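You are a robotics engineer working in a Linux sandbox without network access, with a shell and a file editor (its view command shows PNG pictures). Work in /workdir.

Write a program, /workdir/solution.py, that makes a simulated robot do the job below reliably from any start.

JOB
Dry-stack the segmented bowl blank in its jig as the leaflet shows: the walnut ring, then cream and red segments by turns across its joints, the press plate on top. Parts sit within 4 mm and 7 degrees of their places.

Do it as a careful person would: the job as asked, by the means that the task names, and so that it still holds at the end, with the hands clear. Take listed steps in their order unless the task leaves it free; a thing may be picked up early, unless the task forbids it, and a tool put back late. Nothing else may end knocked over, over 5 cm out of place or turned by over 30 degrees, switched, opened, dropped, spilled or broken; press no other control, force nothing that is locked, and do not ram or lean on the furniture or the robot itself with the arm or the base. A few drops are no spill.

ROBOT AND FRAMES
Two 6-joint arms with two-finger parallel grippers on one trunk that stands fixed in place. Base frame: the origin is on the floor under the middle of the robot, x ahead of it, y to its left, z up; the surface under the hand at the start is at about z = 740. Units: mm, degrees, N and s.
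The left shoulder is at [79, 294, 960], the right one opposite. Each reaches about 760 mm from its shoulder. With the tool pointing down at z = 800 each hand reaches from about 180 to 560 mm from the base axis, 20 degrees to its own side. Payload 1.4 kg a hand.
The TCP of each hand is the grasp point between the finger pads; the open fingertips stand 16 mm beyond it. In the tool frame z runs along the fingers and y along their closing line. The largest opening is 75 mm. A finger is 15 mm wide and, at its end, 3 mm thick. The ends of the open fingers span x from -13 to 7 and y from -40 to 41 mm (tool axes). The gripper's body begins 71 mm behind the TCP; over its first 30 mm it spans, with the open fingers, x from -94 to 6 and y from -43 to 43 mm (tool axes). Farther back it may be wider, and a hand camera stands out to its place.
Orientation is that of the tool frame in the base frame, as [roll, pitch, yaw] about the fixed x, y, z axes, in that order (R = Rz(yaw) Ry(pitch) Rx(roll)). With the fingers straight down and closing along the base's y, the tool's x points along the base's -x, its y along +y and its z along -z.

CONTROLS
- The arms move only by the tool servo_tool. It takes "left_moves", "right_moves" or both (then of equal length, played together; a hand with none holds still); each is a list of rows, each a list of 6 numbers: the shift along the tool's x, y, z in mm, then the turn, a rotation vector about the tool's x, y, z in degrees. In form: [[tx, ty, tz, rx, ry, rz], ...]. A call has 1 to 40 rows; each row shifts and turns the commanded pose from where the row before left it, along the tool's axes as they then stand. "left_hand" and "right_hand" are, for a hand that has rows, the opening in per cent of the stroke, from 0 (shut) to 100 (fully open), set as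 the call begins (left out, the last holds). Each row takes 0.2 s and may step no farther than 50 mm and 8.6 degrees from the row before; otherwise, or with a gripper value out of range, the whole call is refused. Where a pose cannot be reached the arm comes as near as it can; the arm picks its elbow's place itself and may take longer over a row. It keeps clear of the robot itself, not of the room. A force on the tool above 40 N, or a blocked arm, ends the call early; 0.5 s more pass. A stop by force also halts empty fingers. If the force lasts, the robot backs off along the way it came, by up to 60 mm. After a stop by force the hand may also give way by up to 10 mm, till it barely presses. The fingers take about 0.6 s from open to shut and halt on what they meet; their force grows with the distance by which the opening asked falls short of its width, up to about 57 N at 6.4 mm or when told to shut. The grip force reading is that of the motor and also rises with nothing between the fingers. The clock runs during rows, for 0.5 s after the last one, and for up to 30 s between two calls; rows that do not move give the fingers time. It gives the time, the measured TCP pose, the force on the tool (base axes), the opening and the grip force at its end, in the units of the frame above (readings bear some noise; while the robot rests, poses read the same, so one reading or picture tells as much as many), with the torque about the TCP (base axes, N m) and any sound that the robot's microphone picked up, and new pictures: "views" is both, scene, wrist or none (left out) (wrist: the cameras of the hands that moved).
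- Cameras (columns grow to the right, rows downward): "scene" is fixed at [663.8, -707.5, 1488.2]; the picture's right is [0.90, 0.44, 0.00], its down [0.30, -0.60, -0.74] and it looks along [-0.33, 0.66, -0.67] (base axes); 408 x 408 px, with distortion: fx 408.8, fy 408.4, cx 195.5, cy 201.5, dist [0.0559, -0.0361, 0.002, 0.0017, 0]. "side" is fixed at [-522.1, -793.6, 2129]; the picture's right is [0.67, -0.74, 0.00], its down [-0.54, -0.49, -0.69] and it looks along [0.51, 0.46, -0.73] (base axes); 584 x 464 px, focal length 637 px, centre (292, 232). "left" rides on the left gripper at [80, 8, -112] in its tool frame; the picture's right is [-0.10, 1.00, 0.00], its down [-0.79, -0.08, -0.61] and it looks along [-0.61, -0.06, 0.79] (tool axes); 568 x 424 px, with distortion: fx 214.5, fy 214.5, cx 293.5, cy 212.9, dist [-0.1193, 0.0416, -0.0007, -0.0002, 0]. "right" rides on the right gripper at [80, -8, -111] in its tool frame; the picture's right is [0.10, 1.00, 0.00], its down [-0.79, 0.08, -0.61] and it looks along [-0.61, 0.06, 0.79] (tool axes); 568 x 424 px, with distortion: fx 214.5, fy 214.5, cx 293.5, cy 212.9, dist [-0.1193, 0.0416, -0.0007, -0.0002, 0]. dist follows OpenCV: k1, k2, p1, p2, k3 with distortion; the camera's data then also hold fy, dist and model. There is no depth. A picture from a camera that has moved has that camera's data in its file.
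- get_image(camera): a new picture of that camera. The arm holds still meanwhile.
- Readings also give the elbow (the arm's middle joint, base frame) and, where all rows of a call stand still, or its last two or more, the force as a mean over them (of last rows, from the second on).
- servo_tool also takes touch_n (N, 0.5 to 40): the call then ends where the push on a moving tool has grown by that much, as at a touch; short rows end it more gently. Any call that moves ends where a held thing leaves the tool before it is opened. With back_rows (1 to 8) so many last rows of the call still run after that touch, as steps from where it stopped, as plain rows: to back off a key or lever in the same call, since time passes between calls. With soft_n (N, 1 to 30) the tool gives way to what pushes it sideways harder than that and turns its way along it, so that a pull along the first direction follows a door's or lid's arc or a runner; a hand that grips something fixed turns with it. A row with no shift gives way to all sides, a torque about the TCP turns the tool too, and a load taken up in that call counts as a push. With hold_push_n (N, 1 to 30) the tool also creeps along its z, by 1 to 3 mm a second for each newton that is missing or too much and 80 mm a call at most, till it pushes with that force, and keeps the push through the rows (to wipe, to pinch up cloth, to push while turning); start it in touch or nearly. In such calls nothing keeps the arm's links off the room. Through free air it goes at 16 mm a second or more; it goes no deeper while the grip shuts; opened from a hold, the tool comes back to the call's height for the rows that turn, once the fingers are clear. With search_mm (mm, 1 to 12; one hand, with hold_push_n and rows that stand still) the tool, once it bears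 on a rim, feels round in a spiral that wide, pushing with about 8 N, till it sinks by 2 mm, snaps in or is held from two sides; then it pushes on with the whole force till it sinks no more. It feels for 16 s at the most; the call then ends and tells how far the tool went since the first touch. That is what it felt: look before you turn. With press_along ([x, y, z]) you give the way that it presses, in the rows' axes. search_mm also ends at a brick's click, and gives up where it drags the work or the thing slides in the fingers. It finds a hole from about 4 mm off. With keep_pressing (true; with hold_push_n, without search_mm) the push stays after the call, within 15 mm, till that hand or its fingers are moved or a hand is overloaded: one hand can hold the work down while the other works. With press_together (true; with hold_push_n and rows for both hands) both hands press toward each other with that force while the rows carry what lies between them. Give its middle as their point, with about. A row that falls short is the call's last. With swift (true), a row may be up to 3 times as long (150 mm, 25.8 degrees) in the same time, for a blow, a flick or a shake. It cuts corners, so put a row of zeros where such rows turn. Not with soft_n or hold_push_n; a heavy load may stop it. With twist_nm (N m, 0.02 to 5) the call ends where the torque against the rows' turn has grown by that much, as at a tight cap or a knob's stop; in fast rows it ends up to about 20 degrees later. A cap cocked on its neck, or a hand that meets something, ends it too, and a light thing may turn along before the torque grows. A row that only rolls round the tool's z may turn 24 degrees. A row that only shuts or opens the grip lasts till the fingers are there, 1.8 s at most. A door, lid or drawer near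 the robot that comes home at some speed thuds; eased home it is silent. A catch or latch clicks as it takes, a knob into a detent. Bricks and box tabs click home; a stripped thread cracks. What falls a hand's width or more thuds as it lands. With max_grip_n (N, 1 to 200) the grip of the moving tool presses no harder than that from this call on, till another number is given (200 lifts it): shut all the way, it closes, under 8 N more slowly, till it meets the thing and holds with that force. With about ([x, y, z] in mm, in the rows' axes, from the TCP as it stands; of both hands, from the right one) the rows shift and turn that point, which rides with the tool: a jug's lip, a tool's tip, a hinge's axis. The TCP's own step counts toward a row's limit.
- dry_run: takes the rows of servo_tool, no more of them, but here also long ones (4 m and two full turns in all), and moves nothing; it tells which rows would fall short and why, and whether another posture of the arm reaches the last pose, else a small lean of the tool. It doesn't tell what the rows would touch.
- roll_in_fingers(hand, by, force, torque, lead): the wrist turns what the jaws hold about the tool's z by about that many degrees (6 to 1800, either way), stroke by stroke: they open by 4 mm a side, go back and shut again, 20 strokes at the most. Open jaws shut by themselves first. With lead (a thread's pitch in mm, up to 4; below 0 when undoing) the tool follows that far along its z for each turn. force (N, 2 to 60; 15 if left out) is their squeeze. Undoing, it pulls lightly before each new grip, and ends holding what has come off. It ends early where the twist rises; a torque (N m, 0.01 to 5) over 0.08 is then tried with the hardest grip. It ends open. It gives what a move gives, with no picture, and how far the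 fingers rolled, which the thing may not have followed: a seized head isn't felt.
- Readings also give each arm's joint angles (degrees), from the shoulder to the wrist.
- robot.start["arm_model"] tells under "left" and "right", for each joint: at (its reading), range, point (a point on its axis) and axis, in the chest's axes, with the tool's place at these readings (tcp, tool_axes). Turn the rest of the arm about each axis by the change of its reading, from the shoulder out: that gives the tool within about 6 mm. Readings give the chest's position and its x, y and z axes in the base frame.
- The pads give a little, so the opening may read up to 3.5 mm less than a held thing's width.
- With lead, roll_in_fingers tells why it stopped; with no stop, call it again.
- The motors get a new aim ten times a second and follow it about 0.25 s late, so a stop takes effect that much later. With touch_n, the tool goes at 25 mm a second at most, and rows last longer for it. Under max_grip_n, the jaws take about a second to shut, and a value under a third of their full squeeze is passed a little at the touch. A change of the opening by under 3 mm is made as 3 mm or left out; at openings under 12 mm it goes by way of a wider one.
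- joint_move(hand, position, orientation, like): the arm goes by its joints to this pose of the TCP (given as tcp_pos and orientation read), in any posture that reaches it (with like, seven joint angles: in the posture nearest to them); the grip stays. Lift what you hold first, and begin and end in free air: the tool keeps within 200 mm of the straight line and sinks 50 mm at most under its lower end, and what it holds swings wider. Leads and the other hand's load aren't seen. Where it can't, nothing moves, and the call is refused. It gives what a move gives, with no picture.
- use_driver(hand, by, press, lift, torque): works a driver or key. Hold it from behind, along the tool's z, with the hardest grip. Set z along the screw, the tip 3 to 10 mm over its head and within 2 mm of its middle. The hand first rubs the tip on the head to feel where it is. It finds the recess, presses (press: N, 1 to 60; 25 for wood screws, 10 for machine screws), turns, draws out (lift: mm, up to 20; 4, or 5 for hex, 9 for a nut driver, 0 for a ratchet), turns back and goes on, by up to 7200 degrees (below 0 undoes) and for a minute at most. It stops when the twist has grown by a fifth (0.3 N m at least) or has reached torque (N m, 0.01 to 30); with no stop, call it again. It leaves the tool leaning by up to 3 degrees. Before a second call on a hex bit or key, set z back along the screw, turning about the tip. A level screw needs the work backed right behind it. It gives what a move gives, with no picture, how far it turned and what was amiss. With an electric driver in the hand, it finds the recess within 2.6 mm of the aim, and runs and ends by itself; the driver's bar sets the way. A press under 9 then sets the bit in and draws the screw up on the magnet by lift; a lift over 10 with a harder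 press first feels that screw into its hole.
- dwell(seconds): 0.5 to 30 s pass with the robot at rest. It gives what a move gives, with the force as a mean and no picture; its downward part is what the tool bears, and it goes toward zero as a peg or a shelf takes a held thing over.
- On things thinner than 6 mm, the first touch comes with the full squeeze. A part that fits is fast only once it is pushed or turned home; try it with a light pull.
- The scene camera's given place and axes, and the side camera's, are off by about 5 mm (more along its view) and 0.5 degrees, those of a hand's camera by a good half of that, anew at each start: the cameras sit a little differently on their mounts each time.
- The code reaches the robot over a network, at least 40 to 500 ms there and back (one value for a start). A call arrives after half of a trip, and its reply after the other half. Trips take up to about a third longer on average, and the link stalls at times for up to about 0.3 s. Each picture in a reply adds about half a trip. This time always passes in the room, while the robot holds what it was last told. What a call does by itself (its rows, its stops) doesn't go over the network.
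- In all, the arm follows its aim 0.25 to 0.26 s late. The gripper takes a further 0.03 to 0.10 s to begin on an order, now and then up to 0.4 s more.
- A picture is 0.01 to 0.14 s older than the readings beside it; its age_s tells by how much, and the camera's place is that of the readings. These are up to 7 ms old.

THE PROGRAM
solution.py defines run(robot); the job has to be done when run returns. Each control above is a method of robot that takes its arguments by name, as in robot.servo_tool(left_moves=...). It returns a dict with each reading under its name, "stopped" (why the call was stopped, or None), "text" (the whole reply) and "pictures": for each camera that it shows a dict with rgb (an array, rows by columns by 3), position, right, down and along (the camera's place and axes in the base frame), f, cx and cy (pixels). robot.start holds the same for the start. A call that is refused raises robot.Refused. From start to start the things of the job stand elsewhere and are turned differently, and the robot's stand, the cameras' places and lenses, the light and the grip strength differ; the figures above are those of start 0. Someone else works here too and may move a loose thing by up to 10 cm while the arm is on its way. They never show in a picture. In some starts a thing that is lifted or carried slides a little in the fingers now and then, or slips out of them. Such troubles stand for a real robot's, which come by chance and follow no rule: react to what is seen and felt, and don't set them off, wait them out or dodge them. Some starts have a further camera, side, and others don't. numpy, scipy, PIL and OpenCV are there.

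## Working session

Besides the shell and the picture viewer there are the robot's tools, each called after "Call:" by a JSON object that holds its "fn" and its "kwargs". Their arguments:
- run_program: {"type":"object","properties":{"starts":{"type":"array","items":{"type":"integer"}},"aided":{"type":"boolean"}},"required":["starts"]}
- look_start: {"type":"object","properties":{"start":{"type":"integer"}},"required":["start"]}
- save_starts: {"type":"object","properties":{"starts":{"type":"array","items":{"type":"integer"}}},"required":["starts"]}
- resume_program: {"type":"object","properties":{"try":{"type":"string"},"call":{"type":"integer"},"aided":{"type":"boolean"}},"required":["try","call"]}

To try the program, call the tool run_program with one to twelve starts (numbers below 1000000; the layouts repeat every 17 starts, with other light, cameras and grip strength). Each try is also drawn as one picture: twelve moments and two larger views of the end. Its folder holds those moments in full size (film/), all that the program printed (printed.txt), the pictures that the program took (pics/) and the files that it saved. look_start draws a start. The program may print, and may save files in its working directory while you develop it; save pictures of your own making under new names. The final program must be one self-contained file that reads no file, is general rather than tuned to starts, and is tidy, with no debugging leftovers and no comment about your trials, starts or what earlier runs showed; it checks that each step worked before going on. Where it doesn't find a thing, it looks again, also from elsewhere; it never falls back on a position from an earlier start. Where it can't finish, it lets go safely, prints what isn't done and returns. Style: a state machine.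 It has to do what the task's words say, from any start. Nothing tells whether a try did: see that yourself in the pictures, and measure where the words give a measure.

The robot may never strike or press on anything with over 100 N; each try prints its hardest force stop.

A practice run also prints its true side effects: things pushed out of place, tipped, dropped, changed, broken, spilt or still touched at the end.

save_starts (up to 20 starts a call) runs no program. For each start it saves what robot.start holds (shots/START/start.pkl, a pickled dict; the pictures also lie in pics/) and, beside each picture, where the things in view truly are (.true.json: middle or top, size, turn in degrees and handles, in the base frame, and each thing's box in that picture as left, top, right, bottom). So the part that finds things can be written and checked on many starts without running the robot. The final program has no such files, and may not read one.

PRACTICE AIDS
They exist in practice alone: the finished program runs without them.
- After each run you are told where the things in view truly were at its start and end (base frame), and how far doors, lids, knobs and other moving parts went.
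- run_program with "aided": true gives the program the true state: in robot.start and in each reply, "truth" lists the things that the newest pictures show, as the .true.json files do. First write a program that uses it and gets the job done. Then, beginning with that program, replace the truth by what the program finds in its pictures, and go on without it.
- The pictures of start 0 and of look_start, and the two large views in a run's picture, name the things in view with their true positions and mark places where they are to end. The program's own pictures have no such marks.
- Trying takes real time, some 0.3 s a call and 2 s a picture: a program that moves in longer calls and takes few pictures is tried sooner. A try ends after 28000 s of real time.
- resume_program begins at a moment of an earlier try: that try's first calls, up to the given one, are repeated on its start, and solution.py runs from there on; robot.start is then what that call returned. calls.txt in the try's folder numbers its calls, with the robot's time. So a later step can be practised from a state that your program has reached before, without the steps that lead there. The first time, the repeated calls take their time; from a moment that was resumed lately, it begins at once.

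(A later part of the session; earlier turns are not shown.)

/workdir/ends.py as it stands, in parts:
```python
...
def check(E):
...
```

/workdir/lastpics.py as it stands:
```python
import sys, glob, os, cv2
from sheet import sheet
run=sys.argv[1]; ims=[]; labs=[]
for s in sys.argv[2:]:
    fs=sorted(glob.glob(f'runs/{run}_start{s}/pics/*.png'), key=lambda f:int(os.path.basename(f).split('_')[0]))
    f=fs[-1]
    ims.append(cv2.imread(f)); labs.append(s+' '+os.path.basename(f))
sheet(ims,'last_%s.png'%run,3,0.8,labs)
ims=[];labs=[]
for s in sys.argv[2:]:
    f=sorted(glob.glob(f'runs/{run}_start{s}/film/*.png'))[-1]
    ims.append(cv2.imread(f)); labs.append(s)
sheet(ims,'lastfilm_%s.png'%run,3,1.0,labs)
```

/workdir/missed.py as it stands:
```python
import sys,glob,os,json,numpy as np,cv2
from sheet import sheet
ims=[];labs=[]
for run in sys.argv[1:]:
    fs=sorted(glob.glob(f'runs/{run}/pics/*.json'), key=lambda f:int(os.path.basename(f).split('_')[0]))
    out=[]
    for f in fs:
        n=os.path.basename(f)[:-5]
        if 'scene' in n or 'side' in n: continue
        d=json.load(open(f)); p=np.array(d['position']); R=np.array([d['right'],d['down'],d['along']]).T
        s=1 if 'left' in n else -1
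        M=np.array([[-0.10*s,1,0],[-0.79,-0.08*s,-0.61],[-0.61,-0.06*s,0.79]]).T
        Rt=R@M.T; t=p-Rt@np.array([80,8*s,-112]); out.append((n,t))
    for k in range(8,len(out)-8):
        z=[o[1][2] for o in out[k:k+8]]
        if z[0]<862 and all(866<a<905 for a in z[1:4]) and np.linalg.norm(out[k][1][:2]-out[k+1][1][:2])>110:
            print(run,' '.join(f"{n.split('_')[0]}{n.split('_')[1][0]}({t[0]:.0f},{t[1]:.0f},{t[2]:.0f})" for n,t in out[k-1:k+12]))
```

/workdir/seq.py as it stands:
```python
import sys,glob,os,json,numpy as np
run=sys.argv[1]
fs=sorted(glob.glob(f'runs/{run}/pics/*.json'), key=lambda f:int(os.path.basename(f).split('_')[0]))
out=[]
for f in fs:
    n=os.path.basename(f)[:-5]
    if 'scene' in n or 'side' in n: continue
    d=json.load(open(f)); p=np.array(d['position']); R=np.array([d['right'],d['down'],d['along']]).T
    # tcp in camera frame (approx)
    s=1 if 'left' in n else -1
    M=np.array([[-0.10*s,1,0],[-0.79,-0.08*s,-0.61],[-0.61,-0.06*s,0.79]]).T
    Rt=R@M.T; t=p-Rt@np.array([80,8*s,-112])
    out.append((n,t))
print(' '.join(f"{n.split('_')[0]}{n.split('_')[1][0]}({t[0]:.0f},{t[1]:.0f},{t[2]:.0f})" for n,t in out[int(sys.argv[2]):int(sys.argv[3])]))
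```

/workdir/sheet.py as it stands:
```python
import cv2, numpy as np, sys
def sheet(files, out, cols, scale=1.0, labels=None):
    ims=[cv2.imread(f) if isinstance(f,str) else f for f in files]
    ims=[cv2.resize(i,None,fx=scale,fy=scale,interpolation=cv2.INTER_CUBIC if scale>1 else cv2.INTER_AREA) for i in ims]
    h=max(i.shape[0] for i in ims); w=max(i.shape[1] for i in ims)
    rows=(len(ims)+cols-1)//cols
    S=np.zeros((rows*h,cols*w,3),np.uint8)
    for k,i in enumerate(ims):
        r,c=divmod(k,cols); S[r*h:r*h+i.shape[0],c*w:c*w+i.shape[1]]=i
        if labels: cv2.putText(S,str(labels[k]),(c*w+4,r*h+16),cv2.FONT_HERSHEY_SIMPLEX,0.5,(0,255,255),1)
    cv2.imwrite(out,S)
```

Call:
{"fn": "run_program", "kwargs": {"starts": [5101,7412,13003,24684,35795,46806,57917,68028,79139]}}

```text
start 5101: the program ran to its end; ended at 1598 s after 827 calls; force stops 0; side effects: none; picture: runs/037_start5101/film.png
truly, at the start (base frame, mm): ring jig middle [401.0, 99.0, 779.0], turned 16.0 degrees; walnut segment middle [210.0, 308.0, 752.0], turned -108.0 degrees; walnut segment middle [266.0, 390.0, 758.0], turned -78.0 degrees; walnut segment middle [277.0, 513.0, 758.0], turned -176.0 degrees; walnut segment middle [341.0, 298.0, 758.0], turned -93.0 degrees; walnut segment middle [339.0, 388.0, 758.0], turned -86.0 degrees; walnut segment middle [373.0, 481.0, 758.0], turned 91.0 degrees; walnut segment middle [396.0, 327.0, 758.0], turned -67.0 degrees; walnut segment middle [459.0, 338.0, 758.0], turned -44.0 degrees; maple segment middle [295.0, -139.0, 758.0], turned 96.0 degrees; padauk segment middle [256.0, -215.0, 758.0], turned 27.0 degrees; maple segment middle [359.0, -106.0, 758.0], turned -84.0 degrees; padauk segment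 middle [354.0, -182.0, 758.0], turned 127.0 degrees; maple segment middle [423.0, -106.0, 758.0], turned -96.0 degrees; padauk segment middle [428.0, -182.0, 758.0], turned 36.0 degrees; maple segment middle [500.0, -68.0, 758.0], turned -92.0 degrees
truly, at the end (base frame, mm): ring jig middle [460.0, 101.0, 779.0], turned 18.0 degrees; walnut segment middle [504.0, 116.0, 775.0], turned 108.0 degrees; walnut segment middle [415.0, 86.0, 775.0], turned -72.0 degrees; walnut segment middle [418.0, 121.0, 775.0], turned -117.0 degrees; walnut segment middle [480.0, 143.0, 775.0], turned 154.0 degrees; walnut segment middle [438.0, 60.0, 775.0], turned -27.0 degrees; walnut segment middle [501.0, 79.0, 775.0], turned 63.0 degrees; walnut segment middle [445.0, 144.0, 775.0], turned -161.0 degrees; walnut segment middle [474.0, 56.0, 775.0], turned 18.0 degrees; maple segment middle [500.0, 135.0, 793.0], turned 132.0 degrees; padauk segment middle [513.0, 97.0, 793.0], turned 87.0 degrees; maple segment middle [495.0, 61.0, 793.0], turned 41.0 degrees; padauk segment middle [464.0, 155.0, 793.0], turned 177.0 degrees; maple segment middle [424.0, 141.0, 793.0], turned -138.0 degrees; padauk segment middle [455.0, 47.0, 793.0], turned -3.0 degrees; maple segment middle [419.0, 66.0, 793.0], turned -49.0 degrees
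The blank is stacked and the press plate is on.

start 7412: the program ran to its end; ended at 1760 s after 799 calls; force stops 0; side effects: none; picture: runs/037_start7412/film.png
truly, at the start (base frame, mm): ring jig middle [455.0, 64.0, 779.0], turned -30.0 degrees; walnut segment middle [319.0, 264.0, 758.0], turned 85.0 degrees; walnut segment middle [331.0, 390.0, 758.0], turned -93.0 degrees; walnut segment middle [320.0, 512.0, 758.0], turned -50.0 degrees; walnut segment middle [394.0, 302.0, 758.0], turned -92.0 degrees; walnut segment middle [370.0, 385.0, 758.0], turned -89.0 degrees; walnut segment middle [383.0, 509.0, 758.0], turned 55.0 degrees; walnut segment middle [444.0, 302.0, 758.0], turned 85.0 degrees; walnut segment middle [517.0, 281.0, 758.0], turned -143.0 degrees; maple segment middle [315.0, -212.0, 758.0], turned 33.0 degrees; padauk segment middle [311.0, -303.0, 758.0], turned -121.0 degrees; maple segment middle [406.0, -183.0, 758.0], turned 166.0 degrees; padauk segment middle [391.0, -356.0, 749.0], turned -89.0 degrees; maple segment middle [473.0, -156.0, 758.0], turned -96.0 degrees; padauk segment middle [473.0, -260.0, 758.0], turned -89.0 degrees; maple segment middle [537.0, -156.0, 758.0], turned -95.0 degrees
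truly, at the end (base frame, mm): ring jig middle [440.0, 73.0, 779.0], turned -28.0 degrees; walnut segment middle [480.0, 50.0, 775.0], turned 62.0 degrees; walnut segment middle [425.0, 117.0, 775.0], turned -163.0 degrees; walnut segment middle [399.0, 95.0, 775.0], turned -118.0 degrees; walnut segment middle [417.0, 33.0, 775.0], turned -29.0 degrees; walnut segment middle [395.0, 60.0, 775.0], turned -73.0 degrees; walnut segment middle [452.0, 29.0, 775.0], turned 17.0 degrees; walnut segment middle [460.0, 113.0, 775.0], turned 152.0 degrees; walnut segment middle [484.0, 86.0, 775.0], turned 107.0 degrees; maple segment middle [474.0, 31.0, 793.0], turned 40.0 degrees; padauk segment middle [386.0, 77.0, 793.0], turned -95.0 degrees; maple segment middle [406.0, 113.0, 793.0], turned -141.0 degrees; padauk segment middle [493.0, 68.0, 793.0], turned 84.0 degrees; maple segment middle [480.0, 107.0, 793.0], turned 130.0 degrees; padauk segment middle [435.0, 19.0, 793.0], turned -5.0 degrees; maple segment middle [400.0, 39.0, 793.0], turned -50.0 degrees
The blank is stacked and the press plate is on.

start 13003: the program ran to its end; ended at 1693 s after 787 calls; force stops 0; side effects: none; picture: runs/037_start13003/film.png
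truly, at the start (base frame, mm): ring jig middle [332.0, 98.0, 779.0], turned 81.0 degrees; walnut segment middle [189.0, 325.0, 758.0], turned 29.0 degrees; walnut segment middle [224.0, 436.0, 758.0], turned -99.0 degrees; walnut segment middle [230.0, 526.0, 758.0], turned -92.0 degrees; walnut segment middle [291.0, 376.0, 758.0], turned 111.0 degrees; walnut segment middle [305.0, 445.0, 758.0], turned 77.0 degrees; walnut segment middle [285.0, 549.0, 758.0], turned -135.0 degrees; walnut segment middle [349.0, 373.0, 758.0], turned -95.0 degrees; walnut segment middle [405.0, 375.0, 758.0], turned -30.0 degrees; maple segment middle [198.0, -107.0, 758.0], turned 125.0 degrees; padauk segment middle [183.0, -205.0, 758.0], turned 52.0 degrees; maple segment middle [277.0, -87.0, 758.0], turned -84.0 degrees; padauk segment middle [277.0, -169.0, 758.0], turned 120.0 degrees; maple segment middle [341.0, -88.0, 758.0], turned -96.0 degrees; padauk segment middle [338.0, -224.0, 758.0], turned -115.0 degrees; maple segment middle [429.0, -134.0, 758.0], turned -137.0 degrees
truly, at the end (base frame, mm): ring jig middle [332.0, 98.0, 779.0], turned 81.0 degrees; walnut segment middle [377.0, 90.0, 775.0], turned 81.0 degrees; walnut segment middle [304.0, 135.0, 775.0], turned -144.0 degrees; walnut segment middle [324.0, 52.0, 775.0], turned -8.0 degrees; walnut segment middle [359.0, 60.0, 775.0], turned 36.0 degrees; walnut segment middle [294.0, 71.0, 775.0], turned -54.0 degrees; walnut segment middle [286.0, 105.0, 775.0], turned -99.0 degrees; maple segment middle [383.0, 110.0, 793.0], turned 105.0 degrees; padauk segment middle [359.0, 144.0, 793.0], turned 148.0 degrees; maple segment middle [344.0, 48.0, 793.0], turned 13.0 degrees; padauk segment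 middle [378.0, 70.0, 793.0], turned 59.0 degrees; maple segment middle [280.0, 86.0, 793.0], turned -76.0 degrees; padauk segment middle [287.0, 127.0, 793.0], turned -121.0 degrees; maple segment middle [319.0, 152.0, 793.0], turned -166.0 degrees; padauk segment middle [304.0, 51.0, 793.0], turned -31.0 degrees; press plate middle [332.0, 98.0, 822.0], turned 167.0 degrees
grip: the fingers do not hold the walnut part
The blank is stacked and the press plate is on.

start 24684: the program ran to its end; ended at 1459 s after 800 calls; force stops 0; side effects: none; picture: runs/037_start24684/film.png
truly, at the start (base frame, mm): ring jig middle [455.0, 64.0, 779.0], turned -30.0 degrees; walnut segment middle [319.0, 264.0, 758.0], turned 85.0 degrees; walnut segment middle [331.0, 390.0, 758.0], turned -93.0 degrees; walnut segment middle [320.0, 512.0, 758.0], turned -50.0 degrees; walnut segment middle [394.0, 302.0, 758.0], turned -92.0 degrees; walnut segment middle [370.0, 385.0, 758.0], turned -89.0 degrees; walnut segment middle [383.0, 509.0, 758.0], turned 55.0 degrees; walnut segment middle [444.0, 302.0, 758.0], turned 85.0 degrees; walnut segment middle [517.0, 281.0, 758.0], turned -143.0 degrees; maple segment middle [315.0, -212.0, 758.0], turned 33.0 degrees; padauk segment middle [311.0, -303.0, 758.0], turned -121.0 degrees; maple segment middle [406.0, -183.0, 758.0], turned 166.0 degrees; padauk segment middle [391.0, -356.0, 749.0], turned -89.0 degrees; maple segment middle [473.0, -156.0, 758.0], turned -96.0 degrees; padauk segment middle [473.0, -260.0, 758.0], turned -89.0 degrees; maple segment middle [537.0, -156.0, 758.0], turned -95.0 degrees
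truly, at the end (base frame, mm): ring jig middle [444.0, 72.0, 779.0], turned -29.0 degrees; walnut segment middle [484.0, 48.0, 775.0], turned 61.0 degrees; walnut segment middle [431.0, 116.0, 775.0], turned -164.0 degrees; walnut segment middle [403.0, 95.0, 775.0], turned -119.0 degrees; walnut segment middle [400.0, 60.0, 775.0], turned -74.0 degrees; walnut segment middle [420.0, 32.0, 775.0], turned -30.0 degrees; walnut segment middle [455.0, 27.0, 775.0], turned 14.0 degrees; walnut segment middle [466.0, 113.0, 775.0], turned 151.0 degrees; walnut segment middle [488.0, 83.0, 775.0], turned 106.0 degrees; maple segment middle [477.0, 29.0, 793.0], turned 38.0 degrees; padauk segment middle [390.0, 77.0, 793.0], turned -97.0 degrees; maple segment middle [488.0, 106.0, 793.0], turned 129.0 degrees; padauk segment middle [452.0, 126.0, 793.0], turned 174.0 degrees; maple segment middle [410.0, 113.0, 793.0], turned -142.0 degrees; padauk segment middle [437.0, 19.0, 793.0], turned -7.0 degrees; maple segment middle [401.0, 37.0, 793.0], turned -52.0 degrees
The blank is stacked and the press plate is on.

start 35795: the program ran to its end; ended at 1472 s after 780 calls; force stops 0; side effects: none; picture: runs/037_start35795/film.png
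truly, at the start (base frame, mm): ring jig middle [452.0, 3.0, 779.0], turned 104.0 degrees; walnut segment middle [299.0, 167.0, 754.0], turned -162.0 degrees; walnut segment middle [352.0, 300.0, 758.0], turned 55.0 degrees; walnut segment middle [312.0, 404.0, 758.0], turned -83.0 degrees; walnut segment middle [388.0, 230.0, 758.0], turned -89.0 degrees; walnut segment middle [401.0, 334.0, 758.0], turned -78.0 degrees; walnut segment middle [375.0, 461.0, 758.0], turned 157.0 degrees; walnut segment middle [452.0, 236.0, 758.0], turned -81.0 degrees; walnut segment middle [557.0, 215.0, 758.0], turned -105.0 degrees; maple segment middle [325.0, -221.0, 758.0], turned -156.0 degrees; padauk segment middle [317.0, -384.0, 753.0], turned 171.0 degrees; maple segment middle [409.0, -206.0, 758.0], turned -84.0 degrees; padauk segment middle [409.0, -310.0, 758.0], turned -90.0 degrees; maple segment middle [473.0, -206.0, 758.0], turned -96.0 degrees; padauk segment middle [441.0, -412.0, 749.0], turned 74.0 degrees; maple segment middle [554.0, -246.0, 758.0], turned -69.0 degrees
truly, at the end (base frame, mm): ring jig middle [420.0, 31.0, 779.0], turned 113.0 degrees; walnut segment middle [439.0, -12.0, 775.0], turned 23.0 degrees; walnut segment middle [377.0, 13.0, 775.0], turned -67.0 degrees; walnut segment middle [402.0, -12.0, 775.0], turned -22.0 degrees; walnut segment middle [436.0, 74.0, 775.0], turned 159.0 degrees; walnut segment middle [401.0, 74.0, 775.0], turned -157.0 degrees; walnut segment middle [462.0, 50.0, 775.0], turned 113.0 degrees; walnut segment middle [377.0, 48.0, 775.0], turned -113.0 degrees; maple segment middle [382.0, 68.0, 793.0], turned -134.0 degrees; padauk segment middle [366.0, 30.0, 793.0], turned -88.0 degrees; maple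 segment middle [458.0, 70.0, 793.0], turned 135.0 degrees; padauk segment middle [473.0, 32.0, 793.0], turned 90.0 degrees; maple segment middle [459.0, -7.0, 793.0], turned 46.0 degrees; padauk segment middle [420.0, -23.0, 793.0], turned 1.0 degrees; maple segment middle [382.0, -7.0, 793.0], turned -43.0 degrees; padauk segment middle [419.0, 84.0, 793.0], turned -180.0 degrees
The blank is stacked and the press plate is on.

start 46806: the program ran to its end; ended at 1744 s after 811 calls; force stops 0; side effects: none; picture: runs/037_start46806/film.png
truly, at the start (base frame, mm): ring jig middle [430.0, 122.0, 779.0], turned -90.0 degrees; walnut segment middle [302.0, 282.0, 758.0], turned 125.0 degrees; walnut segment middle [321.0, 399.0, 758.0], turned -99.0 degrees; walnut segment middle [328.0, 531.0, 758.0], turned 138.0 degrees; walnut segment middle [373.0, 273.0, 758.0], turned -126.0 degrees; walnut segment middle [376.0, 411.0, 758.0], turned 48.0 degrees; walnut segment middle [400.0, 491.0, 758.0], turned -47.0 degrees; walnut segment middle [440.0, 301.0, 758.0], turned -90.0 degrees; walnut segment middle [515.0, 292.0, 758.0], turned 174.0 degrees; maple segment middle [343.0, -93.0, 758.0], turned -84.0 degrees; padauk segment middle [318.0, -156.0, 758.0], turned 4.0 degrees; maple segment middle [407.0, -92.0, 758.0], turned -83.0 degrees; padauk segment middle [417.0, -233.0, 758.0], turned 59.0 degrees; maple segment middle [471.0, -92.0, 758.0], turned -95.0 degrees; padauk segment middle [476.0, -215.0, 758.0], turned -90.0 degrees; maple segment middle [567.0, -50.0, 758.0], turned -153.0 degrees
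truly, at the end (base frame, mm): ring jig middle [430.0, 122.0, 779.0], turned -90.0 degrees; walnut segment middle [429.0, 168.0, 775.0], turned -180.0 degrees; walnut segment middle [397.0, 155.0, 775.0], turned -135.0 degrees; walnut segment middle [397.0, 91.0, 775.0], turned -45.0 degrees; walnut segment middle [461.0, 155.0, 775.0], turned 135.0 degrees; walnut segment middle [429.0, 76.0, 775.0], turned 0.0 degrees; walnut segment middle [384.0, 123.0, 775.0], turned -90.0 degrees; walnut segment middle [475.0, 123.0, 775.0], turned 90.0 degrees; walnut segment middle [462.0, 88.0, 775.0], turned 44.0 degrees; maple segment middle [451.0, 72.0, 793.0], turned 22.0 degrees; padauk segment middle [381.0, 143.0, 793.0], turned -113.0 degrees; maple segment middle [381.0, 102.0, 793.0], turned -68.0 degrees; padauk segment middle [451.0, 172.0, 793.0], turned 158.0 degrees; maple segment middle [410.0, 171.0, 793.0], turned -157.0 degrees; padauk segment middle [410.0, 73.0, 793.0], turned -23.0 degrees; maple segment middle [482.0, 142.0, 793.0], turned 112.0 degrees
approach: the plate part is not where it was
The blank is stacked and the press plate is on.

start 57917: the program ran to its end; ended at 1478 s after 737 calls; force stops 0; side effects: none; picture: runs/037_start57917/film.png
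truly, at the start (base frame, mm): ring jig middle [332.0, 98.0, 779.0], turned 81.0 degrees; walnut segment middle [189.0, 325.0, 758.0], turned 29.0 degrees; walnut segment middle [224.0, 436.0, 758.0], turned -99.0 degrees; walnut segment middle [230.0, 526.0, 758.0], turned -92.0 degrees; walnut segment middle [291.0, 376.0, 758.0], turned 111.0 degrees; walnut segment middle [305.0, 445.0, 758.0], turned 77.0 degrees; walnut segment middle [285.0, 549.0, 758.0], turned -135.0 degrees; walnut segment middle [349.0, 373.0, 758.0], turned -95.0 degrees; walnut segment middle [405.0, 375.0, 758.0], turned -30.0 degrees; maple segment middle [198.0, -107.0, 758.0], turned 125.0 degrees; padauk segment middle [183.0, -205.0, 758.0], turned 52.0 degrees; maple segment middle [277.0, -87.0, 758.0], turned -84.0 degrees; padauk segment middle [277.0, -169.0, 758.0], turned 120.0 degrees; maple segment middle [341.0, -88.0, 758.0], turned -96.0 degrees; padauk segment middle [338.0, -224.0, 758.0], turned -115.0 degrees; maple segment middle [429.0, -134.0, 758.0], turned -137.0 degrees
truly, at the end (base frame, mm): ring jig middle [332.0, 98.0, 779.0], turned 81.0 degrees; walnut segment middle [369.0, 126.0, 775.0], turned 127.0 degrees; walnut segment middle [338.0, 143.0, 775.0], turned 172.0 degrees; walnut segment middle [295.0, 71.0, 775.0], turned -54.0 degrees; walnut segment middle [324.0, 52.0, 775.0], turned -9.0 degrees; walnut segment middle [304.0, 135.0, 775.0], turned -143.0 degrees; walnut segment middle [286.0, 105.0, 775.0], turned -99.0 degrees; walnut segment middle [358.0, 61.0, 775.0], turned 36.0 degrees; maple segment middle [384.0, 110.0, 793.0], turned 103.0 degrees; padauk segment middle [360.0, 144.0, 793.0], turned 148.0 degrees; maple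 segment middle [345.0, 46.0, 793.0], turned 14.0 degrees; padauk segment middle [305.0, 52.0, 793.0], turned -31.0 degrees; maple segment middle [280.0, 84.0, 793.0], turned -76.0 degrees; padauk segment middle [288.0, 125.0, 793.0], turned -121.0 degrees; maple segment middle [319.0, 150.0, 793.0], turned -167.0 degrees; padauk segment middle [378.0, 69.0, 793.0], turned 58.0 degrees
The blank is stacked and the press plate is on.

start 68028: the program ran to its end; ended at 1381 s after 735 calls; force stops 0; side effects: none; picture: runs/037_start68028/film.png
truly, at the start (base frame, mm): ring jig middle [408.0, 129.0, 779.0], turned 95.0 degrees; walnut segment middle [308.0, 330.0, 758.0], turned 85.0 degrees; walnut segment middle [331.0, 442.0, 758.0], turned -97.0 degrees; walnut segment middle [332.0, 593.0, 756.0], turned -49.0 degrees; walnut segment middle [387.0, 350.0, 758.0], turned -96.0 degrees; walnut segment middle [391.0, 440.0, 758.0], turned -89.0 degrees; walnut segment middle [395.0, 530.0, 758.0], turned -95.0 degrees; walnut segment middle [444.0, 357.0, 758.0], turned 39.0 degrees; walnut segment middle [517.0, 344.0, 758.0], turned -94.0 degrees; maple segment middle [330.0, -48.0, 758.0], turned -84.0 degrees; padauk segment middle [262.0, -105.0, 753.0], turned -78.0 degrees; maple segment middle [394.0, -47.0, 758.0], turned -83.0 degrees; padauk segment middle [394.0, -134.0, 758.0], turned -27.0 degrees; maple segment middle [458.0, -45.0, 758.0], turned -95.0 degrees; padauk segment middle [462.0, -198.0, 758.0], turned 165.0 degrees; maple segment middle [527.0, -69.0, 758.0], turned 152.0 degrees
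truly, at the end (base frame, mm): ring jig middle [408.0, 129.0, 779.0], turned 95.0 degrees; walnut segment middle [404.0, 175.0, 775.0], turned -174.0 degrees; walnut segment middle [453.0, 134.0, 775.0], turned 96.0 degrees; walnut segment middle [444.0, 100.0, 775.0], turned 51.0 degrees; walnut segment middle [373.0, 158.0, 775.0], turned -129.0 degrees; walnut segment middle [379.0, 94.0, 775.0], turned -40.0 degrees; walnut segment middle [437.0, 165.0, 775.0], turned 141.0 degrees; walnut segment middle [412.0, 83.0, 775.0], turned 5.0 degrees; walnut segment middle [362.0, 125.0, 775.0], turned -85.0 degrees; maple segment middle [433.0, 82.0, 793.0], turned 28.0 degrees; padauk segment middle [424.0, 180.0, 793.0], turned 164.0 degrees; maple segment middle [361.0, 104.0, 793.0], turned -62.0 degrees; padauk segment middle [392.0, 79.0, 793.0], turned -17.0 degrees; maple segment middle [455.0, 153.0, 793.0], turned 119.0 degrees; padauk segment middle [459.0, 113.0, 793.0], turned 73.0 degrees; maple segment middle [383.0, 177.0, 793.0], turned -151.0 degrees
The blank is stacked and the press plate is on.

start 79139: the program ran to its end; ended at 1677 s after 897 calls; force stops 0; side effects: none; picture: runs/037_start79139/film.png
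truly, at the start (base frame, mm): ring jig middle [398.0, 107.0, 779.0], turned 135.0 degrees; walnut segment middle [274.0, 305.0, 758.0], turned -90.0 degrees; walnut segment middle [276.0, 395.0, 758.0], turned -96.0 degrees; walnut segment middle [273.0, 499.0, 758.0], turned -174.0 degrees; walnut segment middle [334.0, 304.0, 758.0], turned -95.0 degrees; walnut segment middle [336.0, 394.0, 758.0], turned -88.0 degrees; walnut segment middle [353.0, 473.0, 758.0], turned -37.0 degrees; walnut segment middle [414.0, 291.0, 758.0], turned -68.0 degrees; walnut segment middle [489.0, 280.0, 758.0], turned -142.0 degrees; maple segment middle [224.0, -112.0, 756.0], turned -109.0 degrees; padauk segment middle [259.0, -292.0, 755.0], turned 120.0 degrees; maple segment middle [340.0, -68.0, 758.0], turned -9.0 degrees; padauk segment middle [340.0, -151.0, 758.0], turned 78.0 degrees; maple segment middle [409.0, -104.0, 758.0], turned -90.0 degrees; padauk segment middle [412.0, -173.0, 758.0], turned 171.0 degrees; maple segment middle [472.0, -98.0, 758.0], turned -89.0 degrees
truly, at the end (base frame, mm): ring jig middle [398.0, 107.0, 779.0], turned 135.0 degrees; walnut segment middle [365.0, 140.0, 775.0], turned -135.0 degrees; walnut segment middle [397.0, 153.0, 775.0], turned 180.0 degrees; walnut segment middle [445.0, 107.0, 775.0], turned 90.0 degrees; walnut segment middle [352.0, 108.0, 775.0], turned -90.0 degrees; walnut segment middle [397.0, 62.0, 775.0], turned 0.0 degrees; walnut segment middle [431.0, 140.0, 775.0], turned 135.0 degrees; walnut segment middle [365.0, 75.0, 775.0], turned -46.0 degrees; walnut segment middle [430.0, 73.0, 775.0], turned 45.0 degrees; maple segment middle [447.0, 127.0, 793.0], turned 112.0 degrees; padauk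 segment middle [348.0, 127.0, 793.0], turned -113.0 degrees; maple segment middle [418.0, 56.0, 793.0], turned 22.0 degrees; padauk segment middle [448.0, 86.0, 793.0], turned 66.0 degrees; maple segment middle [348.0, 86.0, 793.0], turned -68.0 degrees; padauk segment middle [420.0, 156.0, 793.0], turned 157.0 degrees; maple segment middle [379.0, 155.0, 793.0], turned -158.0 degrees
The blank is stacked and the press plate is on.
```

```bash
cd /workdir && python seq.py 036_start234 104 130
```

```text
542r(268,-183,954) 544r(263,-444,953) 547r(407,-427,954) 551l(462,56,898) 554l(408,175,952) 556l(268,180,953) 558l(266,446,952) 560l(409,427,955) 566r(367,-230,850) 574r(496,8,859) 580r(501,-0,809) 585r(501,-0,812) 590r(494,11,816) 597r(391,-11,879) 601r(466,57,881) 603r(466,58,884) 605r(468,56,885) 609r(582,-222,847) 627r(366,-21,851) 632l(355,-21,854) 640l(437,98,850) 644l(428,107,807) 647l(428,106,811) 652l(435,95,814) 662l(465,57,880) 665l(468,52,883)
```

```bash
cd /workdir && cat > ends4.py <<'EOF'
from ends import check
E = {
5101: "460 101 18|504 116 108,415 86 -72,418 121 -117,480 143 154,438 60 -27,501 79 63,445 144 -161,474 56 18|500 135 132,495 61 41,424 141 -138,419 66 -49|513 97 87,464 155 177,455 47 -3",
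7412: "440 73 -28|480 50 62,425 117 -163,399 95 -118,417 33 -29,395 60 -73,452 29 17,460 113 152,484 86 107|474 31 40,406 113 -141,480 107 130,400 39 -50|386 77 -95,493 68 84,435 19 -5",
13003: "332 98 81|377 90 81,304 135 -144,324 52 -8,359 60 36,294 71 -54,286 105 -99|383 110 105,344 48 13,280 86 -76,319 152 -166|359 144 148,378 70 59,287 127 -121,304 51 -31",
24684: "444 72 -29|484 48 61,431 116 -164,403 95 -119,400 60 -74,420 32 -30,455 27 14,466 113 151,488 83 106|477 29 38,488 106 129,410 113 -142,401 37 -52|390 77 -97,452 126 174,437 19 -7",
35795: "420 31 113|439 -12 23,377 13 -67,402 -12 -22,436 74 159,401 74 -157,462 50 113,377 48 -113|382 68 -134,458 70 135,459 -7 46,382 -7 -43|366 30 -88,473 32 90,420 -23 1,419 84 -180",
46806: "430 122 -90|429 168 -180,397 155 -135,397 91 -45,461 155 135,429 76 0,384 123 -90,475 123 90,462 88 44|451 72 22,381 102 -68,410 171 -157,482 142 112|381 143 -113,451 172 158,410 73 -23",
57917: "332 98 81|369 126 127,338 143 172,295 71 -54,324 52 -9,304 135 -143,286 105 -99,358 61 36|384 110 103,345 46 14,280 84 -76,319 150 -167|360 144 148,305 52 -31,288 125 -121,378 69 58",
68028: "408 129 95|404 175 -174,453 134 96,444 100 51,373 158 -129,379 94 -40,437 165 141,412 83 5,362 125 -85|433 82 28,361 104 -62,455 153 119,383 177 -151|424 180 164,392 79 -17,459 113 73",
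79139: "398 107 135|365 140 -135,397 153 180,445 107 90,352 108 -90,397 62 0,431 140 135,365 75 -46,430 73 45|447 127 112,418 56 22,348 86 -68,379 155 -158|348 127 -113,448 86 66,420 156 157",
}
check(E)
EOF
python ends4.py; python lastpics.py 037 5101 7412 13003 24684 35795 46806 57917 68028 79139; python seq.py 037_start5101 0 250; echo;  python seq.py 036_start234 84 104; python missed.py 037_start13003;  python seq.py 037_start13003 20 110
```

```text
5101 worst 1.6 mm 1.5 deg [[0, 1, 2, 3, 4, 5, 6, 7], [0, 2, 4, 6], [1, 5, 7]]
7412 worst 1.6 mm 1.0 deg [[0, 1, 2, 3, 4, 5, 6, 7], [1, 3, 5, 7], [0, 4, 6]]
13003 worst 2.1 mm 1.5 deg [[1, 2, 3, 4, 5, 6], [0, 2, 4, 6], [1, 3, 5, 7]]
24684 worst 2.2 mm 2.0 deg [[0, 1, 2, 3, 4, 5, 6, 7], [1, 3, 5, 7], [2, 4, 6]]
35795 worst 1.3 mm 1.5 deg [[0, 1, 2, 3, 4, 6, 7], [0, 2, 4, 6], [1, 3, 5, 7]]
46806 worst 2.6 mm 1.0 deg [[0, 1, 2, 3, 4, 5, 6, 7], [0, 2, 4, 6], [3, 5, 7]]
57917 worst 1.9 mm 1.0 deg [[0, 1, 2, 3, 4, 5, 7], [0, 2, 4, 6], [1, 3, 5, 7]]
68028 worst 1.2 mm 1.5 deg [[0, 1, 2, 3, 4, 5, 6, 7], [0, 2, 4, 6], [3, 5, 7]]
79139 worst 2.1 mm 1.5 deg [[0, 1, 2, 3, 4, 5, 6, 7], [1, 3, 5, 7], [0, 4, 6]]
000l(343,195,965) 000r(320,-85,965) 005l(285,133,992) 008l(404,93,889) 011l(472,91,892) 013l(407,122,942) 016l(469,86,885) 018l(468,87,912) 024r(400,24,917) 026r(456,114,891) 029r(468,112,893) 031r(339,-28,943) 034r(453,109,881) 036r(393,31,913) 041r(418,57,893) 045r(436,-157,953) 047r(264,-174,951) 050r(261,-451,950) 052r(435,-440,955) 058l(472,88,899) 062l(417,167,952) 064l(267,179,952) 067l(261,445,951) 069l(416,431,953) 074l(468,84,854) 091l(456,100,885) 093l(463,93,885) 096l(463,97,884) 100l(271,517,847) 110l(418,117,857) 115l(406,121,796) 119l(405,122,799) 126l(416,117,802) 136l(464,99,878) 141l(266,396,849) 150l(416,84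,860) 155l(404,81,795) 158l(404,80,800) 162l(416,84,802) 171l(464,95,881) 177l(398,326,847) 186l(445,142,857) 192l(437,151,794) 195l(437,152,799) 203l(442,142,801) 213l(463,98,879) 218l(343,297,847) 226l(478,140,859) 233l(484,150,796) 236l(484,151,799) 241l(479,141,800) 254l(463,97,875) 258l(339,395,849) 267l(439,58,860) 272l(429,47,795) 275l(431,46,800) 282l(436,56,800) 289l(463,96,880) 292l(464,97,885) 294l(463,93,885) 297l(463,97,884) 301l(458,340,847) 310l(473,55,859) 316l(474,42,797) 321l(475,41,800) 326l(472,53,801) 333l(463,98,876) 337l(369,479,845) 345l(499,74,861) 354l(509,70,796) 358l(510,69,801) 364l(499,74,801) 371l(463,97,876) 376l(209,311,846) 380l(209,314,845) 395l(298,94,853) 397l(296,49,877) 401l(269,92,848) 415l(278,72,849) 421l(282,82,850) 429l(503,120,862) 434l(511,123,797) 437l(515,122,803) 443l(503,118,801) 452l(464,96,878) 455l(464,96,884) 457l(464,93,885) 459l(465,97,884) 464r(499,-55,859) 473r(411,76,852) 478r(403,70,810) 481r(401,70,814) 486r(411,78,818) 493r(408,64,885) 499l(294,-143,859) 511l(498,134,852) 516l(507,144,807) 518l(508,143,810) 522l(500,136,811) 530l(464,96,880) 535l(360,-106,855) 547l(491,55,849) 554l(499,47,807) 557l(500,45,813) 562l(493,54,813) 569l(463,96,876) 572l(463,96,884) 574l(462,93,885) 576l(462,99,884) 581r(424,-97,852) 595r(344,43,852) 600l(350,24,852) 610l(421,137,848) 615l(413,144,805) 617l(411,145,808) 624l(420,136,813) 631l(464,96,879) 634l(464,95,884) 636l(464,93,884) 638l(464,96,882) 644r(475,-263,851) 658r(345,43,852) 663l(353,25,852) 674l(407,106,850) 680l(395,107,804) 683l(395,105,809) 687l(407,104,811) 696l(463,95,880) 701r(426,-182,854) 710r(450,57,863) 716r(444,48,810) 719r(445,46,813) 724r(447,57,817) 732r(389,43,879) 736r(358,-174,849) 750r(337,12,851) 755l(334,-8,852) 763l(462,151,853) 768l(462,164,804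) 771l(463,164,809) 778l(462,153,812) 784l(465,96,883) 790r(247,-210,843) 805r(329,6,853) 810l(336,-10,854) 821l(512,88,853) 828l(524,88,807) 831l(525,90,812) 835l(513,91,813) 844l(464,99,877) 848l(464,96,884) 850l(464,95,885) 852l(464,98,883) 856l(484,462,848) 866l(458,98,866) 870l(459,94,862) 876l(461,97,879) 880l(464,97,884) 882l(462,94,884) 884l(464,98,884)

427r(584,-204,849) 442r(420,27,852) 446r(408,20,807) 450r(409,22,810) 456r(420,30,813) 463r(429,23,880) 467r(456,-204,847) 482r(362,-20,849) 487l(358,-19,854) 495l(507,87,854) 500l(516,93,808) 503l(517,91,812) 510l(508,85,817) 516l(442,67,877) 521r(525,-201,851) 530r(468,54,883) 532r(467,57,883) 534r(468,56,885) 537r(430,23,891) 540r(408,-175,953)
037_start13003 186l(332,93,877) 190l(279,554,848) 198l(330,93,882) 200l(330,90,887) 203l(333,94,885) 206l(331,93,892) 210l(424,163,952) 212l(266,176,951) 214l(262,446,950) 216l(417,431,954) 221r(323,109,905) 224r(433,-159,954) 226r(262,-174,952)
064l(426,164,954) 066l(267,177,953) 069l(265,447,951) 071l(417,432,953) 076l(292,380,849) 087l(303,132,854) 094l(295,145,794) 097l(297,143,799) 100l(304,133,800) 107l(330,93,878) 112l(402,380,849) 123l(283,104,853) 130l(272,105,793) 132l(271,105,798) 139l(282,102,800) 148l(330,92,877) 153l(348,379,847) 162l(288,70,855) 168l(278,63,795) 172l(278,62,799) 176l(288,69,803) 186l(332,93,877) 190l(279,554,848) 198l(330,93,882) 200l(330,90,887) 203l(333,94,885) 206l(331,93,892) 210l(424,163,952) 212l(266,176,951) 214l(262,446,950) 216l(417,431,954) 221r(323,109,905) 224r(433,-159,954) 226r(262,-174,952) 228r(260,-451,952) 230r(433,-440,956) 236l(227,533,847) 246l(334,140,856) 251l(336,149,794) 255l(336,151,798) 260l(334,140,801) 270l(331,94,878) 274l(302,447,846) 284l(320,50,857) 289l(316,35,795) 292l(316,35,798) 300l(319,47,802) 308l(332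,91,877) 312l(340,526,848) 321l(357,58,856) 326l(365,48,796) 330l(364,50,800) 337l(358,58,800) 344l(330,93,878) 350l(221,445,846) 359l(368,123,857) 365l(371,129,793) 368l(374,128,798) 373l(364,121,800) 382l(331,92,875) 387l(198,336,844) 400l(248,205,851) 406l(243,191,847) 414l(375,89,857) 421l(386,88,795) 425l(386,88,800) 428l(374,90,800) 439l(332,93,877) 442l(331,92,884) 444l(331,91,888) 446l(332,94,884) 451r(337,-78,852) 460r(269,95,860) 465r(257,94,812) 468r(255,94,817) 471r(268,97,819) 479r(315,100,884) 485l(270,-91,853) 494l(338,41,851) 499l(340,30,805) 502l(341,28,808) 506l(338,38,809) 514l(330,92,878) 519r(424,-130,852) 535r(281,-66,849) 540l(283,-85,855) 551l(317,144,850) 556l(312,155,802) 559l(311,157,806) 562l(314,145,809)
```

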